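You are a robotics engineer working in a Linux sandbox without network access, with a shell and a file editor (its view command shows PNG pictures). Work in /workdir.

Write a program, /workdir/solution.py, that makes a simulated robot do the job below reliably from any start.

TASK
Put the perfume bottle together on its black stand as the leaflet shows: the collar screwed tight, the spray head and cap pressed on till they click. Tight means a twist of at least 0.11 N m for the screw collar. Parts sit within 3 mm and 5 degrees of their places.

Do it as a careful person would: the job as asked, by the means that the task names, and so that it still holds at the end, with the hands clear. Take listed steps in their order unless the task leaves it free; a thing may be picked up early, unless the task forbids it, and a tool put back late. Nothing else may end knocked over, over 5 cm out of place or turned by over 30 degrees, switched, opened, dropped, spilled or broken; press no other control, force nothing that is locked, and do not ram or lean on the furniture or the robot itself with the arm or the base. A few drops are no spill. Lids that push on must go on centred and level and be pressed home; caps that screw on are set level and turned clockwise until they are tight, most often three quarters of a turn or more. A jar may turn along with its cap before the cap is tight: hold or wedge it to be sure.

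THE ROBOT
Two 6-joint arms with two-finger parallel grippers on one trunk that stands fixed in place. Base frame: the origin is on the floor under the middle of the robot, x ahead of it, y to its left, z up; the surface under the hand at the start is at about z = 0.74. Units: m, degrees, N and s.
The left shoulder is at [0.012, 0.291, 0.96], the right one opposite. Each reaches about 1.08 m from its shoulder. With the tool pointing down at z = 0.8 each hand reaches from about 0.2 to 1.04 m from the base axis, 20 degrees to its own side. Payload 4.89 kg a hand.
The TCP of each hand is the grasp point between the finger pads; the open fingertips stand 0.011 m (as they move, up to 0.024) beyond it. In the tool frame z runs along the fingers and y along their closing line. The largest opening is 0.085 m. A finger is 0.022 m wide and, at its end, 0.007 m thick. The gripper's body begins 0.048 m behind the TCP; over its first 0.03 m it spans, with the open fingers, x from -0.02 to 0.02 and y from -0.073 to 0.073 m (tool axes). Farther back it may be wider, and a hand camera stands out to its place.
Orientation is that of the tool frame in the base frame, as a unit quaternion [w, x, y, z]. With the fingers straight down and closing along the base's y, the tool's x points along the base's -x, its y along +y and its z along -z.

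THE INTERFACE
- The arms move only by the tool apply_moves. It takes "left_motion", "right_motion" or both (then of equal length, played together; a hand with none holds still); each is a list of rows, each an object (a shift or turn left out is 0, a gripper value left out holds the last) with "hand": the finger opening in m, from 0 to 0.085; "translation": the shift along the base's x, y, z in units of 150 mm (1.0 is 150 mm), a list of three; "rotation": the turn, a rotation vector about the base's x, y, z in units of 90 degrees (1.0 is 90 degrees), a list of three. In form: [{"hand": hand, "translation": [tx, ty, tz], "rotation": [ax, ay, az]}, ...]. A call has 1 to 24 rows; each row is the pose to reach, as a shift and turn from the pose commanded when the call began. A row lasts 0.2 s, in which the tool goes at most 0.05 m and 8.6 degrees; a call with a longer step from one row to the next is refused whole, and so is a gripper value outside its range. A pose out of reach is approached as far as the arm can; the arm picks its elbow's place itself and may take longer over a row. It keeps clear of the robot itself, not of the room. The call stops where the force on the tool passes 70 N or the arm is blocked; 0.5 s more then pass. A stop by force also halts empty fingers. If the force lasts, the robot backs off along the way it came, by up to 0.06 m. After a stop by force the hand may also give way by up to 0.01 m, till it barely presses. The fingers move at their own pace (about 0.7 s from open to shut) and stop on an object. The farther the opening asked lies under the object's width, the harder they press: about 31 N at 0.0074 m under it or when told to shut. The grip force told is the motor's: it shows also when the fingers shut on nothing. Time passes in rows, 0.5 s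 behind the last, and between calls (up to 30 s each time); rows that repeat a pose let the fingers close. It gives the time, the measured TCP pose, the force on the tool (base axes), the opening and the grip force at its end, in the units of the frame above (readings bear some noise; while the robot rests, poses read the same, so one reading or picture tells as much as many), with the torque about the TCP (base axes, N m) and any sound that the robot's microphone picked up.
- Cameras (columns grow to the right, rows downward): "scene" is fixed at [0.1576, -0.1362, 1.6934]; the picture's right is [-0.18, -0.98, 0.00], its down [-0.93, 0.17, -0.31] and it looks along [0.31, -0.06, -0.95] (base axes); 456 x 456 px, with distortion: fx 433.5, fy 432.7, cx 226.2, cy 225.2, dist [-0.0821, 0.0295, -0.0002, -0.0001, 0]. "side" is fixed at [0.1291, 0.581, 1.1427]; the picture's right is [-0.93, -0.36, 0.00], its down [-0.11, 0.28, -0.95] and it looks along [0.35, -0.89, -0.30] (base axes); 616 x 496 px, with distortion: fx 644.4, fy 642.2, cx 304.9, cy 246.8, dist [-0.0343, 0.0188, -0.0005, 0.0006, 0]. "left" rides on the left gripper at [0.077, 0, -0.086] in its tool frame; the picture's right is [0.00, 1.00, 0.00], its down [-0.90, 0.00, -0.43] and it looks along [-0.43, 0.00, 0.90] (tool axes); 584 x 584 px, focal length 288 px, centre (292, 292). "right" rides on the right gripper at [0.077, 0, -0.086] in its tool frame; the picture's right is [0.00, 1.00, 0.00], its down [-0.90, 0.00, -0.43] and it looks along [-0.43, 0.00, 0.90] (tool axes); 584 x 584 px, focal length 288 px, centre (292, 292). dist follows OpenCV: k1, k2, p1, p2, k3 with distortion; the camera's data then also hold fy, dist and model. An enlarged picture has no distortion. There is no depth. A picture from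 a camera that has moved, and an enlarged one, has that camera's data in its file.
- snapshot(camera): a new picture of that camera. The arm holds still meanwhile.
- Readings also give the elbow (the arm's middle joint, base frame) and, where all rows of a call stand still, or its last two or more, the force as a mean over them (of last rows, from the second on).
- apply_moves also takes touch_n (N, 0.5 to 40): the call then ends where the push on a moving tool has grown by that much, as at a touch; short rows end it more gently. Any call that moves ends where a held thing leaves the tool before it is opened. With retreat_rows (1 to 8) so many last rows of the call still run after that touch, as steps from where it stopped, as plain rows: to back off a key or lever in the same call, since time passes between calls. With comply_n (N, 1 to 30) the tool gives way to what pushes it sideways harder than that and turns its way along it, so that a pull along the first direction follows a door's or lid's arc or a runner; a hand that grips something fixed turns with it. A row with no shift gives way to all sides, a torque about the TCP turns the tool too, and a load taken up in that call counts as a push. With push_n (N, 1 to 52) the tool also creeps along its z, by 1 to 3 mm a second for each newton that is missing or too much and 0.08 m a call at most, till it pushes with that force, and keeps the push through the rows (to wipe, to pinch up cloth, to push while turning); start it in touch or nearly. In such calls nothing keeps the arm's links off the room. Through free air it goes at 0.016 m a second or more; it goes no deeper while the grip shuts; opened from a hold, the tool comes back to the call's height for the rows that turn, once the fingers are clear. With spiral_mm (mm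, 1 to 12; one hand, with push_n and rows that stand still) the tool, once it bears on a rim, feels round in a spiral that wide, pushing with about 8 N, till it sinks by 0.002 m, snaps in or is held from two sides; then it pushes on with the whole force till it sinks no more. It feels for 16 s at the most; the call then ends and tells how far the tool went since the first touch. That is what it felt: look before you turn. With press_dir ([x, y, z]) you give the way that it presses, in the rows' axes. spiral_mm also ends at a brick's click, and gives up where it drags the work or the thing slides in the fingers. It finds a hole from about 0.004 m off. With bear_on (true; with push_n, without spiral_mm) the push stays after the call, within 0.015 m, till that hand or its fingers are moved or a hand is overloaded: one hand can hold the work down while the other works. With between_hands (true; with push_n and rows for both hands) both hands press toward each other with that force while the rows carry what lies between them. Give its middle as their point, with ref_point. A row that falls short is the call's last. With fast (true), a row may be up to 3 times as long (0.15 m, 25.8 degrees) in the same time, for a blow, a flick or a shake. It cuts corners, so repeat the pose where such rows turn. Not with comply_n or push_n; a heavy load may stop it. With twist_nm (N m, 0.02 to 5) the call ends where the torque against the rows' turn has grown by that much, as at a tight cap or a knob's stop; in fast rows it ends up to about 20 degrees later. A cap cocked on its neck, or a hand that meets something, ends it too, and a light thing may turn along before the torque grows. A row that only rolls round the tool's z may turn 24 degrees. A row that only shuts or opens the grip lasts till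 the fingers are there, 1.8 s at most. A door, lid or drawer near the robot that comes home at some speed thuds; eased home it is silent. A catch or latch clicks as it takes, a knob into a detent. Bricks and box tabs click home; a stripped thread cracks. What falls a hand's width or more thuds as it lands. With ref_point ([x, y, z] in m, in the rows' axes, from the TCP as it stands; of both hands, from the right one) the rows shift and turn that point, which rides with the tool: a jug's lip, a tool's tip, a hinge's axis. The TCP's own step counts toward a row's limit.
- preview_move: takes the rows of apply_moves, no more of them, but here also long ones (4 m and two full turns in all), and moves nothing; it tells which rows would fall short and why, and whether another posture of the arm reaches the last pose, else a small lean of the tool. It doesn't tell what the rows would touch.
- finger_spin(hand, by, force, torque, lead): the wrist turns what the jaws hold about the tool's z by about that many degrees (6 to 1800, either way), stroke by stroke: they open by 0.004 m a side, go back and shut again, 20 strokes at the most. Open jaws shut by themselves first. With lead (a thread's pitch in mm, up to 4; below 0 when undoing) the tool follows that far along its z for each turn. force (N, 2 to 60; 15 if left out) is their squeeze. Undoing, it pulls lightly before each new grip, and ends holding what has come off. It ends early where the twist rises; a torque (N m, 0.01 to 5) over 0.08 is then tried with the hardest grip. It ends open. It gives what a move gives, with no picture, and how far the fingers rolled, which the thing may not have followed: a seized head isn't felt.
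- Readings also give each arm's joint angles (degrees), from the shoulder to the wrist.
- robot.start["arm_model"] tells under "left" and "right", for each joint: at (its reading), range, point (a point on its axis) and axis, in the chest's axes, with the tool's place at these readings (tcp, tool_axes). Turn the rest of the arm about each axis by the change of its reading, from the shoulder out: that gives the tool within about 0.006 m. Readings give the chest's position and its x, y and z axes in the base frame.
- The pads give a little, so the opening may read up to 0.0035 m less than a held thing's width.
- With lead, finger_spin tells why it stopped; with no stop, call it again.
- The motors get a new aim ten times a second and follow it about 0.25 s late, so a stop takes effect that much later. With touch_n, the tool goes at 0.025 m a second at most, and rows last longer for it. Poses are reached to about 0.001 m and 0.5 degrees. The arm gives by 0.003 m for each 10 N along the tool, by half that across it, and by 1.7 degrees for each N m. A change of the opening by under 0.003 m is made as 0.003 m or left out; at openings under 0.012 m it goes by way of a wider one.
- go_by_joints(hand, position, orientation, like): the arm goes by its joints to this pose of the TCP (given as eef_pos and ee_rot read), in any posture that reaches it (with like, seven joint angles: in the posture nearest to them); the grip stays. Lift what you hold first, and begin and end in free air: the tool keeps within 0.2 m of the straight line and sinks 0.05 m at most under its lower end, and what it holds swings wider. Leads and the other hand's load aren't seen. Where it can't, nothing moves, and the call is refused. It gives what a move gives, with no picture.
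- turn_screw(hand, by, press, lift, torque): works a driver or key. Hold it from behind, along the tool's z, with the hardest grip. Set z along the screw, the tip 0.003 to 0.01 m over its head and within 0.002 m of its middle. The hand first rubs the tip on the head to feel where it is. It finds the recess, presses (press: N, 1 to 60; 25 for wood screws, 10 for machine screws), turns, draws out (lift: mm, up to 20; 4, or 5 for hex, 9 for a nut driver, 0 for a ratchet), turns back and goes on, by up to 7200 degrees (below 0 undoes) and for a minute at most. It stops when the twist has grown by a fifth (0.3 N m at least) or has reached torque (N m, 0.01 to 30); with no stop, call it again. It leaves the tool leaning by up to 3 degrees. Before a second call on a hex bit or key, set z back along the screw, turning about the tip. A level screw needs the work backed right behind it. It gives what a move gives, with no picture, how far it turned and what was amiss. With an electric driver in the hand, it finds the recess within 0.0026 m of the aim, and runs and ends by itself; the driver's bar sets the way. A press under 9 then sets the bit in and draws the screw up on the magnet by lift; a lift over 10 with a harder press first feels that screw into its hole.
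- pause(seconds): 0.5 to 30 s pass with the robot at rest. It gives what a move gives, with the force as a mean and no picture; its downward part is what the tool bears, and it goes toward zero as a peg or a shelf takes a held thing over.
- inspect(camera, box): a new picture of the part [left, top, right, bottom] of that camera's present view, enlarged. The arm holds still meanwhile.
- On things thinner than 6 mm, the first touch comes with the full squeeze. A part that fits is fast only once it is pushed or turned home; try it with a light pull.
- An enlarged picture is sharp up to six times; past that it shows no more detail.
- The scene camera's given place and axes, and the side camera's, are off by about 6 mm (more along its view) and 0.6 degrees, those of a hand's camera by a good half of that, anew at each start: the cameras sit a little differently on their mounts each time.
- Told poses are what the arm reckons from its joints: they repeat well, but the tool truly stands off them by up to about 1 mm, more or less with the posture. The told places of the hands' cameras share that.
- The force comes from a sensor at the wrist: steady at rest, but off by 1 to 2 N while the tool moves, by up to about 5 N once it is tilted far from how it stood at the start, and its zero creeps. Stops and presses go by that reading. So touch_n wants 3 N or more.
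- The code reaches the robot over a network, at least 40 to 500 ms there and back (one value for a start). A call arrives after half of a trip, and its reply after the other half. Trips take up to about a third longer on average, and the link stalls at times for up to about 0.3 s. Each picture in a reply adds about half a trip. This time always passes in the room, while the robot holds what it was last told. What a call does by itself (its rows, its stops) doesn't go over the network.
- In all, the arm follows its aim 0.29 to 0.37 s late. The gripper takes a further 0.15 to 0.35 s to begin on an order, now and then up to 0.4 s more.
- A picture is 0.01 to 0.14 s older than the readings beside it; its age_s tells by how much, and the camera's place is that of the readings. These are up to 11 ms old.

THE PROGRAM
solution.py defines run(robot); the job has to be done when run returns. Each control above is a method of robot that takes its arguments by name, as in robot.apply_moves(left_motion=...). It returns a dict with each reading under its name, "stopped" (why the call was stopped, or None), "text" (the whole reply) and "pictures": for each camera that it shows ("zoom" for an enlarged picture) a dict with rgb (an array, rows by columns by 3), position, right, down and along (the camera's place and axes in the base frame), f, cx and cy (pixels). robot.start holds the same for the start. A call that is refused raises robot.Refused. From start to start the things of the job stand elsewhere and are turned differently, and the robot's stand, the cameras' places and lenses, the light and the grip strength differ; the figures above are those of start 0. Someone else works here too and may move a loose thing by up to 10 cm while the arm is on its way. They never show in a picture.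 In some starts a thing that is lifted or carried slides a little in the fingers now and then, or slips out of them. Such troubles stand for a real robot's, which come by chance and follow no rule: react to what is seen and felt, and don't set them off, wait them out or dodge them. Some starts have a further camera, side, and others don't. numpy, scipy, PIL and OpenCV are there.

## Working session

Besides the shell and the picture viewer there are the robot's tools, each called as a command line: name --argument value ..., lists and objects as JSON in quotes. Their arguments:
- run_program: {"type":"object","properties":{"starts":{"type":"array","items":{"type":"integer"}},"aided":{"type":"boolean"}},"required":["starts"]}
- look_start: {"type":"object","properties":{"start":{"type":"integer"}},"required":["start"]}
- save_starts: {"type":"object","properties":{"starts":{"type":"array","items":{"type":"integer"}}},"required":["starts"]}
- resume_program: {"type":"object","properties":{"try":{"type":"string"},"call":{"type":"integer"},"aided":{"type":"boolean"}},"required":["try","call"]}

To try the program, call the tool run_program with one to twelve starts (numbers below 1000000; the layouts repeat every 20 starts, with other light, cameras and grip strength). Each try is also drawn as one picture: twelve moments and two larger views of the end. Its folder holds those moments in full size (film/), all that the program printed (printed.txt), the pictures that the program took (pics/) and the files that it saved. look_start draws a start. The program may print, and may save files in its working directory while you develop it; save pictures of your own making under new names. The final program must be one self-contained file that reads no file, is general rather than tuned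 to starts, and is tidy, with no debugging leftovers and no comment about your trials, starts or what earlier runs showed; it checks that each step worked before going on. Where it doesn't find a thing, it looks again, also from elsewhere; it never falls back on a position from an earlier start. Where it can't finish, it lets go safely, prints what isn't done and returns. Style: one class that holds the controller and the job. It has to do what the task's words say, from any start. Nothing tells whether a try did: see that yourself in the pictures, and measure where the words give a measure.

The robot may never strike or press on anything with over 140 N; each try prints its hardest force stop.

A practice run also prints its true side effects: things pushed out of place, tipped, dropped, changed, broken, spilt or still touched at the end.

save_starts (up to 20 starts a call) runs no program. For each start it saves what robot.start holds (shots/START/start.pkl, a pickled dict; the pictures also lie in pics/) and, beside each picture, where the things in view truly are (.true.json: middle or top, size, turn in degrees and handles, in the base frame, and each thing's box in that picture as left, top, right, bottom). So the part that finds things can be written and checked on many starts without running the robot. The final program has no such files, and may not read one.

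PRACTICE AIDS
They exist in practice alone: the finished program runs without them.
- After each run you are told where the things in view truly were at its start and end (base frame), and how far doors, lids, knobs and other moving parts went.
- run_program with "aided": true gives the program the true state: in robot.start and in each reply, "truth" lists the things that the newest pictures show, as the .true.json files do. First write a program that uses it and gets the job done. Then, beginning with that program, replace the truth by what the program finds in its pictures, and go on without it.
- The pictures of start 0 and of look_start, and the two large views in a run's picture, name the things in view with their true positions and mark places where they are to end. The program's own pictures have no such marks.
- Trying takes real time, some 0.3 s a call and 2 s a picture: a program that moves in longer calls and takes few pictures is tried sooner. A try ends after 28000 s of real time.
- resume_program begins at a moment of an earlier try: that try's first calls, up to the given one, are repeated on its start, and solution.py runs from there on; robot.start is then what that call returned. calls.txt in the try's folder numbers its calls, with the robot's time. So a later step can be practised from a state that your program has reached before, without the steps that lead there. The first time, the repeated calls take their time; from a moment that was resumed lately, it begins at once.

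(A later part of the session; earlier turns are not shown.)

```bash
cd /workdir/dev; ./lg 013_5 137 160 210 | grep -E "^#|stand|collar|pump"; ./lg 013_5 198 212 170| grep -v err;  ./lg 013_5 228 241 170| grep -v err; for r in 0 1 2 4 6; do echo == $r; ./lg 013_$r 0 999 200 | grep -E "push_n': 14|twist_nm.*stopped|TRUE stand" | cut -c1-130; done
```

```text
#137 apply r n11 t244.7 [611.4 68.8 121.4] [ 0. -0.4 -85.1] F [-1.5, -0.6, 7.0] M [-0.06, -0.05, 0.01] o 24.9 34.7 {'push_n': 9, 'twist_nm': 0.06} 
 TRUE pump (611, 69, 18, 120, -97, 0)
 TRUE collar (611, 69, 93, 113, -175, 0)
#138 apply r n1 t246.6 [611.3 68.8 121.4] [ 0. -0.4 -85.1] F [-0.4, 0.0, 1.0] M [0.01, -0.09, -0.01] o 32.8 0.1 
#139 apply r n22 t251.9 [611.9 68.4 129. ] [ 0.1 0. 75. ] F [-0.4, 0.4, 0.1] M [-0.04, -0.08, -0.01] o 32.8 0.2 
#140 apply r n1 t253.6 [611.7 68.4 128.8] [ 0.1 0. 75. ] F [-0.4, 0.2, -0.1] M [-0.02, -0.08, -0.02] o 24.4 35.0 
 TRUE pump (612, 69, 18, 120, -97, 0)
 TRUE collar (612, 69, 93, 113, -175, 1)
#141 apply r n22 t262.1 [611.5 68.9 127.3] [ 0.3 -0.1 -84.9] F [-1.2, 0.9, 8.0] M [0.01, -0.11, 0.0] o 24.4 34.9 {'push_n': 9, 'twist_nm': 0.06} 
 TRUE pump (611, 69, 18, 120, -97, 0)
 TRUE collar (612, 69, 92, 112, 23, 0)
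#142 apply r n1 t264.0 [611.2 68.8 127.3] [ 0.4 -0.3 -85.1] F [-0.4, 0.1, 0.7] M [-0.01, -0.08, -0.01] o 33.6 0.0 
 TRUE collar (611, 69, 92, 112, 23, 0)
#143 apply r n22 t269.3 [611.4 68.6 127.1] [ 0.2 -0.2 74.9] F [0.6, 0.1, 0.5] M [0.02, 0.07, -0.03] o 33.6 0.0 
#144 apply r n1 t271.0 [611.3 68.6 127.1] [ 0.2 -0.2 74.8] F [0.3, -0.3, 0.7] M [0.07, 0.03, -0.03] o 24.9 35.3 
#145 apply r n22 t279.1 [611. 69. 126.] [ 0.1 -0.1 -84.9] F [-0.8, 2.1, 8.1] M [-0.08, -0.02, 0.02] o 24.9 35.0 {'push_n': 9, 'twist_nm': 0.06} 
 TRUE collar (611, 69, 91, 111, -136, 0)
#146 apply r n1 t281.0 [611. 69. 126.] [ 0.1 -0.1 -84.9] F [-0.1, 0.4, 0.9] M [-0.03, -0.01, -0.01] o 33.6 0.1 
 TRUE stand (611, 69, 0, 20, -98, 0)
 TRUE collar (611, 69, 92, 111, -136, 0)
#147 apply r n22 t286.3 [611.5 67.8 126.1] [-0.1 -0.2 75. ] F [-0.1, 1.3, 0.2] M [-0.19, -0.02, -0.03] o 33.6 0.0 
#148 apply r n1 t288.0 [611.4 67.8 126. ] [-0.1 -0.2 74.9] F [-0.1, 1.0, 0.2] M [-0.14, -0.04, -0.03] o 24.9 34.4 
 TRUE collar (612, 69, 92, 111, -136, 0)
#149 apply r n22 t292.7 [611.6 68.7 125.7] [-0.2 -0.5 6.8] F [-0.5, 0.4, 1.0] M [0.02, 0.01, -0.03] o 24.9 34.8 {'push_n': 9, 'twist_nm': 0.06} stopped in row 11 (right hand): the torque grew by the amount aske
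 TRUE pump (612, 69, 18, 120, -96, 1)
 TRUE collar (613, 69, 91, 111, 156, 1)
#150 apply r n1 t294.5 [611.6 68.7 125.7] [-0.2 -0.5 6.8] F [0.0, 0.1, 0.6] M [0.0, -0.01, -0.02] o 33.1 0.0 
 TRUE pump (611, 69, 18, 120, -96, 0)
 TRUE collar (611, 69, 91, 111, 156, 0)
#151 apply r n5 t296.4 [611.1 68.8 129.9] [ 0. -0.1 40. ] F [0.2, 0.1, -0.5] M [-0.02, 0.0, -0.02] o 33.1 0.1 
#152 apply r n1 t297.9 [611.2 68.9 130.2] [ 0. -0.1 39.9] F [-0.4, -0.1, 0.1] M [0.07, -0.05, -0.02] o 24.9 34.3 
#153 apply r n4 t299.6 [611.5 69.3 130.1] [ 0. -0.3 35.5] F [-2.6, -0.4, 14.5] M [-0.03, -0.03, -0.01] o 24.9 34.9 {'push_n': 14} 
 TRUE collar (612, 69, 91, 111, 152, 0)
#154 apply r n4 t301.3 [611.7 69.8 130. ] [-0.1 -0.2 30.9] F [-2.8, -0.9, 14.2] M [0.05, -0.04, 0.0] o 24.9 34.7 {'push_n': 14} 
 TRUE collar (612, 70, 91, 111, 147, 0)
#155 apply r n4 t303.1 [611.5 69.5 130. ] [-0.1 -0.2 26.3] F [-2.5, -0.2, 14.1] M [-0.05, -0.01, -0.01] o 24.9 34.5 {'push_n': 14} 
 TRUE collar (612, 69, 91, 110, 143, 0)
#156 apply r n4 t304.8 [611.4 69.4 129.9] [ 0. -0.5 22.1] F [-1.5, 0.5, 13.8] M [-0.07, 0.02, -0.01] o 24.9 34.9 {'push_n': 14} 
 TRUE collar (611, 69, 91, 110, 138, 0)
#157 apply r n4 t306.4 [611.4 69.3 129.9] [ 0. -0.3 17.6] F [-0.6, 0.9, 14.9] M [-0.14, 0.14, 0.0] o 24.9 34.8 {'push_n': 14} 
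 TRUE collar (611, 69, 91, 110, 134, 0)
#158 apply r n4 t308.2 [611.4 69.3 129.9] [ 0. -0.3 12.9] F [-0.6, 0.6, 13.7] M [-0.08, 0.11, -0.01] o 24.9 35.4 {'push_n': 14} 
 TRUE collar (611, 69, 91, 110, 129, 0)
#159 apply r n4 t309.9 [611.5 69.5 129.9] [-0.1 -0.3 8.6] F [-2.5, -0.4, 13.4] M [-0.02, -0.08, 0.01] o 24.9 34.5 {'push_n': 14} 
 TRUE collar (612, 69, 91, 110, 125, 0)
#160 apply r n4 t311.6 [611.6 69.3 129.9] [ 0. -0.2 4. ] F [-2.0, 1.0, 14.1] M [-0.35, -0.12, 0.01] o 24.9 35.2 {'push_n': 14} 
 TRUE collar (612, 69, 91, 110, 120, 0)
#198 apply r n2 t372.0 [612.2 69.4 155.5] [ 0.1 0.1 -7.8] F [0.8, 0.6, -0.1] M [-0.09, 0.11, 0.0] o 12.8 34.7 
 TRUE head (612, 70, 129, 142, -98, 0)
#199 apply r n2 t373.3 [612.3 69.7 149.2] [ 0.1 0.1 -7.8] F [0.4, 0.9, -0.1] M [-0.11, 0.05, -0.02] o 12.8 34.7 
 TRUE head (612, 70, 123, 136, -98, 0)
#200 apply r n7 t375.2 [612.2 70. 146. ] [ 0.1 0.1 -7.8] F [0.0, 1.1, 1.7] M [-0.15, 0.0, -0.01] o 12.8 35.1 {'touch_n': 6} stopped in row 5 (right hand): TOUCH
 TRUE seal (611, 69, 91, 102, -98, 0)
 TRUE head (612, 70, 120, 133, -98, 0)
seated head [0.11 0.4 5.58]
#201 apply r n1 t376.7 [612.1 70. 145.9] [ 0.1 0.1 -7.8] F [0.0, 1.0, 0.3] M [-0.14, -0.01, -0.01] o 22.9 0.0 
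 TRUE head (612, 70, 121, 135, -98, 1)
#202 apply r n2 t378.0 [612.4 68.7 165.2] [ 0.1 0.1 -7.8] F [-0.3, -0.8, 0.7] M [0.11, -0.06, -0.03] o 22.9 0.0 
#203 apply r n1 t379.6 [612.3 68.7 165.2] [ 0.1 0.1 -8.3] F [-0.6, -0.4, 1.0] M [0.06, -0.1, -0.04] o 0.0 27.8 
#204 apply r n13 t382.4 [612.2 68.9 156.8] [ 0.1 0.1 -8.3] F [-0.6, -0.8, 1.1] M [0.11, -0.09, -0.01] o 0.0 25.0 {'touch_n': 4} stopped in row 10 (right hand): TOUCH
 TRUE seal (611, 69, 91, 102, -97, 0)
 TRUE pump (611, 69, 18, 120, -96, 0)
 TRUE head (612, 70, 119, 133, -98, 0)
#205 apply r n6 t384.5 [612.7 69.3 156.1] [ 0.2 0. -8.3] F [-0.8, -0.4, 10.3] M [0.02, 0.0, -0.02] o 0.0 24.6 {'push_n': 10} 
 TRUE seal (611, 69, 91, 102, -98, 0)
 TRUE pump (611, 69, 17, 120, -96, 1)
 TRUE head (613, 70, 119, 132, -98, 1)
#206 apply r n6 t386.6 [612.9 69.5 155. ] [ 0.3 -0.2 -8.3] F [-1.9, -0.4, 19.7] M [-0.01, -0.03, 0.0] o 0.0 25.4 {'push_n': 20} 
 TRUE flask (611, 70, 8, 97, -98, 0)
 TRUE seal (611, 69, 90, 102, -98, 1)
 TRUE pump (611, 69, 17, 120, -97, 2)
 TRUE collar (612, 70, 91, 110, 111, 0)
 TRUE head (613, 70, 118, 131, -98, 1)
#207 apply r n6 t388.7 [612.7 69.8 148.8] [ 0.3 -0.3 -8.3] F [-3.3, -2.1, 30.0] M [-0.04, 0.17, -0.01] o 0.0 24.2 {'push_n': 30} heard: snap
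 TRUE flask (612, 70, 8, 97, -98, 0)
 TRUE sleeve (611, 70, 20, 80, -98, 0)
 TRUE plate (611, 70, 76, 88, -97, 0)
 TRUE seal (612, 70, 90, 102, -98, 2)
 TRUE pump (611, 70, 17, 119, -97, 2)
 TRUE band (612, 70, 87, 95, -51, 0)
 TRUE collar (612, 70, 91, 110, 111, 1)
 TRUE head (613, 71, 112, 125, -98, 1)
#208 apply r n6 t390.8 [612.7 69.7 148.4] [ 0.6 -0.5 -8.3] F [-4.2, -2.4, 39.4] M [-0.06, 0.18, -0.01] o 0.0 24.9 {'push_n': 40} 
 TRUE sleeve (612, 70, 20, 80, -98, 0)
 TRUE plate (612, 70, 76, 88, -97, 0)
 TRUE pump (611, 70, 16, 119, -97, 2)
 TRUE head (613, 71, 111, 125, -98, 0)
#209 apply r n6 t392.9 [612.9 69.9 148.2] [ 0.7 -0.6 -8.3] F [-6.0, -3.5, 51.4] M [-0.08, 0.26, -0.01] o 0.0 24.7 {'push_n': 50} 
 TRUE flask (612, 70, 8, 97, -98, 1)
 TRUE pump (612, 70, 16, 119, -97, 2)
 TRUE head (613, 71, 111, 124, -98, 1)
#210 apply r n2 t394.2 [612.7 69.5 148.5] [-0.2 -0.1 -7.6] F [-3.5, -0.1, 34.5] M [-0.12, 0.1, -0.02] o 0.0 24.8 
 TRUE flask (612, 70, 8, 97, -98, 0)
 TRUE plate (612, 70, 76, 87, -98, 0)
 TRUE seal (612, 70, 90, 101, -98, 1)
 TRUE band (612, 70, 87, 94, -51, 0)
 TRUE collar (612, 70, 91, 110, 111, 0)
 TRUE head (613, 70, 111, 124, -97, 0)
#211 apply r n9 t395.8 [612.7 68.9 149.8] [-0.5 -0.1 -7.6] F [-0.4, 0.4, 7.5] M [0.02, 0.14, -0.03] o 0.0 24.8 {'touch_n': 4} stopped in row 4 (right hand): TOUCH
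 TRUE stand (611, 70, 0, 20, -98, 0)
 TRUE plate (612, 70, 76, 87, -97, 0)
 TRUE seal (612, 70, 91, 102, -98, 1)
 TRUE pump (612, 70, 17, 120, -97, 1)
 TRUE head (612, 70, 113, 126, -97, 1)
#212 apply r n2 t397.2 [611.5 68. 154.7] [-0.7 0.8 -7.6] F [-0.2, -0.1, 1.1] M [0.03, -0.03, -0.04] o 0.0 28.5 
 TRUE flask (611, 70, 8, 97, -98, 0)
 TRUE seal (611, 70, 91, 102, -98, 1)
 TRUE pump (612, 70, 18, 120, -97, 1)
 TRUE collar (611, 70, 91, 110, 111, 0)
 TRUE head (612, 69, 113, 126, -97, 1)
#228 apply r n2 t420.5 [611.5 69.2 165.6] [-0.9 0.1 -7.3] F [-0.3, 0.1, -0.1] M [0.0, -0.05, 0.0] o 33.9 34.8 
 TRUE cap (612, 69, 129, 169, -98, 1)
#229 apply r n20 t425.0 [611.6 69.9 135.8] [-0.2 0.3 -7.5] F [-0.4, 0.3, 1.2] M [-0.02, 0.01, 0.01] o 33.9 35.0 {'touch_n': 6} stopped in row 19 (right hand): TOUCH
 TRUE flask (612, 70, 8, 97, -98, 0)
 TRUE seal (612, 70, 91, 102, -98, 1)
 TRUE collar (612, 70, 91, 110, 111, 0)
 TRUE head (612, 69, 113, 126, -98, 1)
 TRUE cap (612, 70, 99, 139, -98, 0)
seated cap [-0.12 -0.44 5.12]
#230 apply r n1 t426.6 [611.5 69.9 135.9] [-0.2 0.3 -7.5] F [-0.3, 0.3, -0.2] M [-0.04, -0.03, 0.0] o 44.1 0.1 
 TRUE seal (611, 70, 91, 102, -97, 1)
#231 apply r n3 t428.0 [612.6 69.6 172.4] [-0.2 0.2 -7.9] F [-0.5, -0.7, -0.6] M [0.12, -0.09, -0.01] o 44.1 0.0 
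#232 apply r n1 t429.8 [612.5 69.6 172.4] [-0.2 0.2 -7.9] F [-0.7, -0.5, -0.5] M [0.08, -0.13, -0.01] o 0.0 28.4 
#233 apply r n13 t432.3 [612.5 69.9 163.7] [-0.2 0.2 -7.9] F [-0.2, 0.3, 0.7] M [-0.03, -0.05, 0.0] o 0.0 28.6 {'touch_n': 4} stopped in row 9 (right hand): TOUCH
#234 apply r n6 t434.4 [612.6 70.1 163.5] [ 0. 0. -7.9] F [-0.8, -0.2, 9.8] M [0.01, 0.03, -0.01] o 0.0 25.0 {'push_n': 10} 
 TRUE seal (612, 70, 91, 102, -97, 1)
#235 apply r n6 t436.5 [612.8 70.4 163.2] [ 0. 0. -7.9] F [-2.1, -0.8, 19.1] M [-0.05, 0.1, -0.01] o 0.0 24.7 {'push_n': 20} 
 TRUE seal (612, 70, 91, 102, -98, 1)
#236 apply r n6 t438.7 [612.7 70.4 162.1] [ 0.1 0. -7.9] F [-4.3, -1.9, 31.0] M [-0.15, 0.2, -0.01] o 0.0 24.8 {'push_n': 30} heard: snap
 TRUE plate (612, 70, 76, 88, -97, 0)
 TRUE band (612, 70, 87, 95, -51, 0)
 TRUE head (612, 70, 113, 126, -98, 0)
 TRUE cap (612, 70, 98, 138, -98, 1)
#237 apply r n6 t440.8 [613. 70.8 162. ] [ 0.2 0. -7.9] F [-6.1, -3.5, 41.0] M [-0.15, 0.26, 0.0] o 0.0 24.9 {'push_n': 40} 
 TRUE flask (612, 70, 8, 97, -98, 1)
 TRUE seal (612, 71, 91, 102, -98, 0)
 TRUE pump (613, 70, 18, 120, -97, 0)
 TRUE collar (612, 71, 91, 110, 111, 1)
 TRUE head (613, 70, 113, 126, -98, 0)
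 TRUE cap (612, 71, 98, 138, -98, 1)
#238 apply r n6 t442.9 [613. 70.7 161.9] [ 0.3 -0.1 -7.9] F [-6.5, -3.3, 50.6] M [-0.19, 0.33, 0.0] o 0.0 24.6 {'push_n': 50} 
 TRUE pump (613, 71, 18, 120, -97, 0)
 TRUE collar (612, 71, 90, 110, 111, 1)
#239 apply r n1 t444.1 [612.8 70.5 162. ] [ 0.3 -0.1 -7.6] F [-5.8, -3.5, 46.7] M [-0.07, 0.3, -0.06] o 0.0 25.2 
 TRUE seal (612, 70, 91, 102, -98, 1)
 TRUE pump (613, 70, 18, 120, -97, 1)
 TRUE collar (612, 70, 90, 110, 112, 1)
 TRUE head (612, 70, 113, 126, -98, 0)
#240 apply r n10 t445.8 [612.6 70.2 162.4] [ 0. 0.1 -7.6] F [-1.7, -0.1, 2.9] M [-0.1, -0.02, 0.01] o 0.0 25.5 {'touch_n': 4} stopped in row 4 (right hand): TOUCH
 TRUE flask (612, 70, 8, 97, -98, 0)
 TRUE pump (612, 70, 18, 120, -97, 1)
 TRUE collar (612, 70, 91, 110, 112, 0)
 TRUE head (612, 70, 113, 126, -98, 1)
 TRUE cap (612, 70, 98, 138, -98, 0)
#241 apply r n1 t446.9 [611.9 69.3 162.7] [-0.3 0.5 -7.6] F [0.4, 0.6, 0.5] M [-0.03, -0.06, -0.01] o 0.0 28.3 
 TRUE flask (611, 70, 8, 97, -98, 0)
 TRUE seal (611, 70, 91, 102, -98, 1)
 TRUE collar (611, 70, 91, 110, 112, 0)
 TRUE head (612, 69, 113, 126, -98, 1)
 TRUE cap (611, 69, 98, 138, -98, 0)
== 0
 TRUE stand (501, -118, 0, 20, -111, 0)
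 TRUE stand (501, -118, 0, 20, -112, 0)
#165 apply r n22 t318.1 [ 502.2 -118.6 114.6] [ 0.2 -0.1 37.2] F [-0.8, -0.5, 0.8] M [0.01, -0.14, -0.04] o 24.9 31.2 {'push_n': 9
#169 apply r n4 t323.8 [ 501.9 -118. 117.3] [ 0.1 -0.3 36.4] F [-2.9, -1.2, 12.2] M [-0.04, 0.01, 0.02] o 24.3 30.9 {'push_n': 14}
#170 apply r n4 t325.4 [ 501.9 -117.9 117.2] [ 0.2 -0.2 31.7] F [-3.6, -2.2, 14.8] M [0.0, 0.02, 0.04] o 24.3 30.5 {'push_n': 14} 
#171 apply r n4 t327.1 [ 501.9 -117.8 117.2] [ 0.1 -0.2 27. ] F [-3.1, -2.1, 14.6] M [0.0, 0.08, 0.04] o 24.3 30.7 {'push_n': 14} 
#172 apply r n4 t328.6 [ 501.9 -118. 117.1] [ 0.2 -0.1 22.5] F [-3.0, 0.2, 14.6] M [0.01, 0.08, 0.06] o 24.3 30.6 {'push_n': 14} 
#173 apply r n4 t330.2 [ 501.9 -117.8 117.1] [ 0.1 -0.2 18.1] F [-3.0, -1.6, 12.6] M [-0.03, 0.01, 0.06] o 24.3 30.6 {'push_n': 14
#174 apply r n4 t331.7 [ 501.8 -117.8 117.1] [ 0. -0.2 13.6] F [-2.9, -1.5, 12.7] M [-0.03, 0.04, 0.07] o 24.3 30.8 {'push_n': 14}
 TRUE stand (502, -118, 0, 20, -112, 0)
#175 apply r n4 t333.3 [ 501.8 -118. 117.1] [ 0.1 -0.2 9.1] F [-2.9, 0.3, 12.6] M [0.01, -0.03, 0.06] o 24.3 30.2 {'push_n': 14} 
#176 apply r n4 t334.8 [ 501.7 -117.8 117. ] [ 0. -0.2 4.5] F [-3.2, -1.9, 12.9] M [0.01, -0.01, 0.12] o 24.3 30.5 {'push_n': 14} 
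#177 apply r n4 t336.4 [ 501.7 -117.8 117. ] [-0.1 -0.2 0.3] F [-3.2, -1.4, 12.6] M [-0.06, -0.01, 0.12] o 24.3 30.7 {'push_n': 14
#178 apply r n4 t337.9 [ 501.7 -117.7 116.9] [-0.2 -0.2 -4.2] F [-3.7, -1.8, 15.5] M [-0.01, 0.04, 0.14] o 24.3 31.2 {'push_n': 14
== 1
 TRUE stand (528, -147, 0, 20, -102, 0)
 TRUE stand (528, -148, 0, 20, -102, 0)
#165 apply r n22 t329.7 [ 528.1 -148.7 114.4] [ 0. -0.1 45.2] F [-0.5, -0.7, 0.8] M [0.04, -0.03, -0.02] o 24.8 33.9 {'push_n': 9,
#169 apply r n4 t335.3 [ 529. -147.8 118.4] [-0.1 -0.5 35.5] F [-1.5, 0.0, 12.8] M [0.04, 0.04, 0.05] o 24.8 33.8 {'push_n': 14} 
#170 apply r n4 t336.9 [ 529.3 -147.7 117.8] [ 0. -0.1 31.2] F [-1.7, -0.2, 13.5] M [0.06, 0.05, 0.06] o 24.8 33.4 {'push_n': 14} 
#171 apply r n4 t338.5 [ 529.1 -147.6 117.7] [-0.1 0. 26.6] F [-1.4, 1.0, 12.9] M [0.0, 0.05, 0.07] o 24.8 33.5 {'push_n': 14} 
#172 apply r n4 t340.0 [ 529.1 -147.7 117.4] [ 0.1 0. 22.1] F [-2.0, 0.2, 13.3] M [-0.06, 0.03, 0.08] o 24.8 33.4 {'push_n': 14} 
#173 apply r n4 t341.6 [ 529.2 -147.6 116.6] [-0.1 -0.2 17.6] F [-1.5, 0.1, 12.9] M [0.03, 0.02, 0.1] o 24.8 33.6 {'push_n': 14} 
#174 apply r n4 t343.2 [ 529.1 -147.8 115.7] [ 0.2 -0.1 13. ] F [-1.3, 0.2, 14.0] M [0.03, 0.11, -0.01] o 24.8 33.6 {'push_n': 14}
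#175 apply r n4 t344.8 [ 529.2 -147.6 114.8] [-0.1 -0.1 8.4] F [-0.9, 0.6, 12.4] M [0.1, 0.03, 0.04] o 24.5 33.5 {'push_n': 14} 
#176 apply r n4 t346.4 [ 528.9 -147.8 114.2] [ 0. -0.3 4.1] F [-0.5, 0.4, 13.2] M [0.03, 0.03, 0.1] o 23.9 33.7 {'push_n': 14} 
#177 apply r n4 t348.0 [ 528.9 -147.9 114. ] [ 0. -0.3 0. ] F [-0.5, 0.4, 13.6] M [0.01, 0.12, 0.13] o 23.9 34.2 {'push_n': 14} 
#178 apply r n4 t349.5 [ 529.1 -147.8 113.8] [-0.1 -0.1 -4.6] F [-1.6, 0.0, 15.9] M [0.05, 0.1, 0.16] o 24.5 33.9 {'push_n': 14} 
 TRUE stand (528, -148, 0, 21, -102, 1)
 TRUE stand (528, -148, 0, 20, -102, 0)
 TRUE stand (528, -147, 0, 23, -102, 3)
 TRUE stand (527, -147, 0, 24, -102, 4)
 TRUE stand (528, -147, 0, 21, -102, 1)
 TRUE stand (528, -147, 0, 20, -102, 0)
 TRUE stand (525, -147, -1, 32, -102, 12)
 TRUE stand (527, -147, 0, 23, -102, 3)
 TRUE stand (527, -147, 0, 20, -102, 0)
== 2
 TRUE stand (579, -9, 0, 20, -94, 0)
 TRUE stand (579, -9, 0, 20, -95, 0)
 TRUE stand (579, -8, 0, 20, -95, 0)
#176 apply r n22 t330.2 [579.4 -7.8 121.3] [ -0.4 -0.2 -48.2] F [0.4, -0.8, 0.4] M [-0.04, 0.03, -0.04] o 24.8 33.2 {'push_n': 9, 
#180 apply r n4 t337.8 [579.3 -7.3 126.8] [ 0.2 0. 35.6] F [-3.2, -2.6, 13.0] M [-0.02, 0.05, 0.2] o 24.8 33.9 {'push_n': 14} 
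#181 apply r n4 t339.3 [579.4 -7.3 126.8] [ 0.1 -0.1 31.3] F [-2.5, -1.8, 12.7] M [-0.17, 0.07, 0.24] o 24.8 33.2 {'push_n': 14} 
#182 apply r n4 t340.8 [579.7 -7.3 126.6] [ 0.1 -0.3 26.8] F [0.2, -2.4, 13.8] M [0.04, 0.04, 0.26] o 24.8 33.9 {'push_n': 14} 
#183 apply r n4 t342.3 [580.2 -7.3 126.6] [ 0. -0.2 22.3] F [-0.3, -0.7, 14.4] M [-0.17, 0.02, 0.19] o 24.8 33.9 {'push_n': 14} 
#184 apply r n4 t343.8 [580.2 -7.5 126.7] [ 0. -0.2 17.7] F [2.0, -0.6, 14.1] M [-0.06, -0.01, 0.11] o 24.8 33.7 {'push_n': 14} 
#185 apply r n4 t345.3 [580.3 -7.5 126.6] [ 0. -0.2 13.1] F [2.7, -3.0, 14.1] M [-0.14, -0.03, 0.14] o 24.3 33.8 {'push_n': 14} 
#186 apply r n4 t346.8 [580.4 -7.6 126.4] [-0.1 -0.2 8.9] F [2.3, -2.8, 13.6] M [-0.1, -0.02, 0.22] o 24.3 33.8 {'push_n': 14} 
#187 apply r n4 t348.2 [580.1 -7.9 126.3] [ 0. -0.5 4.5] F [1.8, -3.4, 13.7] M [-0.27, -0.06, 0.36] o 24.3 33.8 {'push_n': 14} 
 TRUE stand (578, -8, 0, 20, -96, 0)
#188 apply r n4 t349.7 [580. -7.5 126.3] [ 0.1 -0.2 0.2] F [-0.2, -4.1, 14.6] M [-0.19, 0.03, 0.38] o 24.3 33.5 {'push_n': 14} 
 TRUE stand (578, -8, 0, 20, -97, 0)
#189 apply r n4 t351.2 [580.1 -7.4 126.2] [-0.1 -0.1 -4.5] F [0.2, -1.8, 14.7] M [-0.07, 0.02, 0.34] o 24.8 34.0 {'push_n': 14} 
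 TRUE stand (577, -7, 0, 20, -98, 0)
 TRUE stand (578, -7, 0, 20, -98, 0)
== 4
 TRUE stand (585, -83, 0, 20, -62, 0)
 TRUE stand (585, -82, 0, 20, -60, 0)
 TRUE stand (584, -82, 0, 26, -60, 6)
 TRUE stand (584, -82, 0, 25, -60, 5)
 TRUE stand (585, -82, 0, 20, -60, 0)
 TRUE stand (585, -82, 0, 23, -61, 3)
 TRUE stand (585, -82, 0, 22, -61, 2)
 TRUE stand (585, -82, 0, 20, -61, 0)
 TRUE stand (586, -82, 0, 20, -60, 0)
 TRUE stand (586, -82, 0, 20, -61, 0)
#208 apply r n22 t430.6 [587.8 -81. 114.5] [ -0.1 0.1 -26.1] F [-0.4, 0.1, 0.8] M [-0.04, 0.02, -0.04] o 24.3 34.6 {'push_n': 9, '
#212 apply r n4 t438.1 [587.7 -79.6 117.3] [ 0. -0.2 35.7] F [-2.0, 0.6, 11.3] M [0.04, 0.15, -0.01] o 24.3 34.4 {'push_n': 14} 
#213 apply r n4 t439.8 [588. -79.7 116.9] [ 0.2 0. 31.4] F [-2.6, 0.4, 12.8] M [0.02, 0.08, 0.07] o 24.3 35.0 {'push_n': 14} 
#214 apply r n4 t441.7 [587.8 -79.9 116.8] [ 0.1 -0.2 27. ] F [-0.4, -0.8, 14.8] M [-0.1, 0.12, 0.09] o 24.3 34.9 {'push_n': 14} 
#215 apply r n4 t443.5 [587.8 -80.1 116.6] [ 0. -0.3 22.6] F [-1.1, -1.1, 15.5] M [-0.06, 0.04, 0.11] o 24.0 34.7 {'push_n': 14} 
#216 apply r n4 t445.2 [587.9 -80.2 116.5] [-0.1 -0.1 18.1] F [0.0, -1.3, 13.7] M [0.02, 0.07, 0.13] o 24.0 34.5 {'push_n': 14} 
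#217 apply r n4 t447.0 [587.8 -80.4 116.4] [-0.1 -0.2 13.4] F [-0.9, -1.4, 15.1] M [0.0, 0.1, 0.12] o 24.0 34.7 {'push_n': 14} 
#218 apply r n4 t448.7 [587.9 -80.5 116.3] [-0.1 -0.2 9.1] F [-1.3, -0.8, 13.6] M [-0.11, 0.05, 0.14] o 24.0 35.1 {'push_n': 14} 
#219 apply r n4 t450.5 [588.1 -80.3 115.8] [-0.2 -0.1 4.7] F [-0.2, -0.7, 13.5] M [-0.05, 0.1, 0.26] o 24.3 35.0 {'push_n': 14} 
 TRUE stand (586, -81, 0, 20, -61, 0)
#220 apply r n4 t452.3 [588.3 -80.9 115. ] [-0.2 0. 0.3] F [0.1, -1.0, 12.7] M [0.01, 0.05, 0.29] o 24.8 34.0 {'push_n': 14} 
#221 apply r n4 t454.1 [587.9 -80.8 114.2] [ 0. -0.3 -4.4] F [-0.5, -0.9, 12.7] M [-0.03, -0.03, 0.25] o 24.8 34.7 {'push_n': 14} 
== 6
 TRUE stand (536, 56, 0, 20, -66, 0)
 TRUE stand (536, 55, 0, 20, -66, 0)
 TRUE stand (537, 55, 0, 20, -66, 0)
#160 apply r n22 t305.9 [537.6 54.5 111.9] [ 0.1 0. -66.7] F [-0.5, -0.1, 0.4] M [0.12, -0.01, -0.01] o 24.8 31.1 {'push_n': 9, 't
 TRUE stand (537, 55, 0, 20, -67, 0)
#164 apply r n4 t313.6 [537.7 55.3 116.1] [ 0.2 -0.1 35.7] F [-3.5, -0.6, 14.6] M [0.01, 0.07, 0.02] o 24.5 30.9 {'push_n': 14} 
#165 apply r n4 t315.1 [537.7 55.1 116.1] [ 0.1 -0.1 31.2] F [-3.4, -0.1, 14.8] M [0.02, 0.03, 0.03] o 24.5 30.7 {'push_n': 14} 
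#166 apply r n4 t316.6 [537.9 55.1 116.1] [ 0.2 -0.2 26.8] F [-3.1, 0.0, 14.2] M [0.0, -0.14, 0.04] o 24.5 30.7 {'push_n': 14} 
#167 apply r n4 t318.0 [537.7 55.3 116. ] [ 0.1 -0.2 22.5] F [-3.3, -2.1, 15.1] M [-0.01, 0.07, 0.04] o 24.5 30.8 {'push_n': 14} 
#168 apply r n4 t319.5 [537.8 55. 116. ] [ 0.2 -0.1 17.8] F [-2.7, 0.0, 12.7] M [0.04, -0.03, 0.05] o 24.5 31.1 {'push_n': 14} 
#169 apply r n4 t321.0 [537.6 55.2 116. ] [ 0.1 -0.2 13.4] F [-2.8, -1.5, 12.6] M [-0.01, 0.06, 0.05] o 24.5 30.4 {'push_n': 14} 
#170 apply r n4 t322.5 [537.7 55.1 115.9] [ 0.2 -0.2 8.9] F [-3.6, -0.4, 15.1] M [0.03, 0.07, 0.07] o 24.5 31.1 {'push_n': 14} 
#171 apply r n4 t323.9 [537.6 55. 115.9] [ 0.2 -0.1 4.6] F [-3.0, 0.1, 12.8] M [0.06, 0.05, 0.08] o 24.5 30.6 {'push_n': 14} 
#172 apply r n4 t325.4 [537.6 55.3 115.9] [ 0.1 0. -0.1] F [-3.3, -0.9, 15.0] M [-0.04, -0.06, 0.11] o 24.5 30.9 {'push_n': 14} 
#173 apply r n4 t326.9 [537.3 55.1 115.8] [ 0.2 -0.2 -4.6] F [-3.4, 0.1, 14.6] M [-0.02, 0.0, 0.1] o 24.5 30.7 {'push_n': 14} 
 TRUE stand (536, 55, 0, 23, -67, 2)
 TRUE stand (536, 55, 0, 22, -67, 2)
 TRUE stand (537, 55, 0, 20, -67, 0)
```

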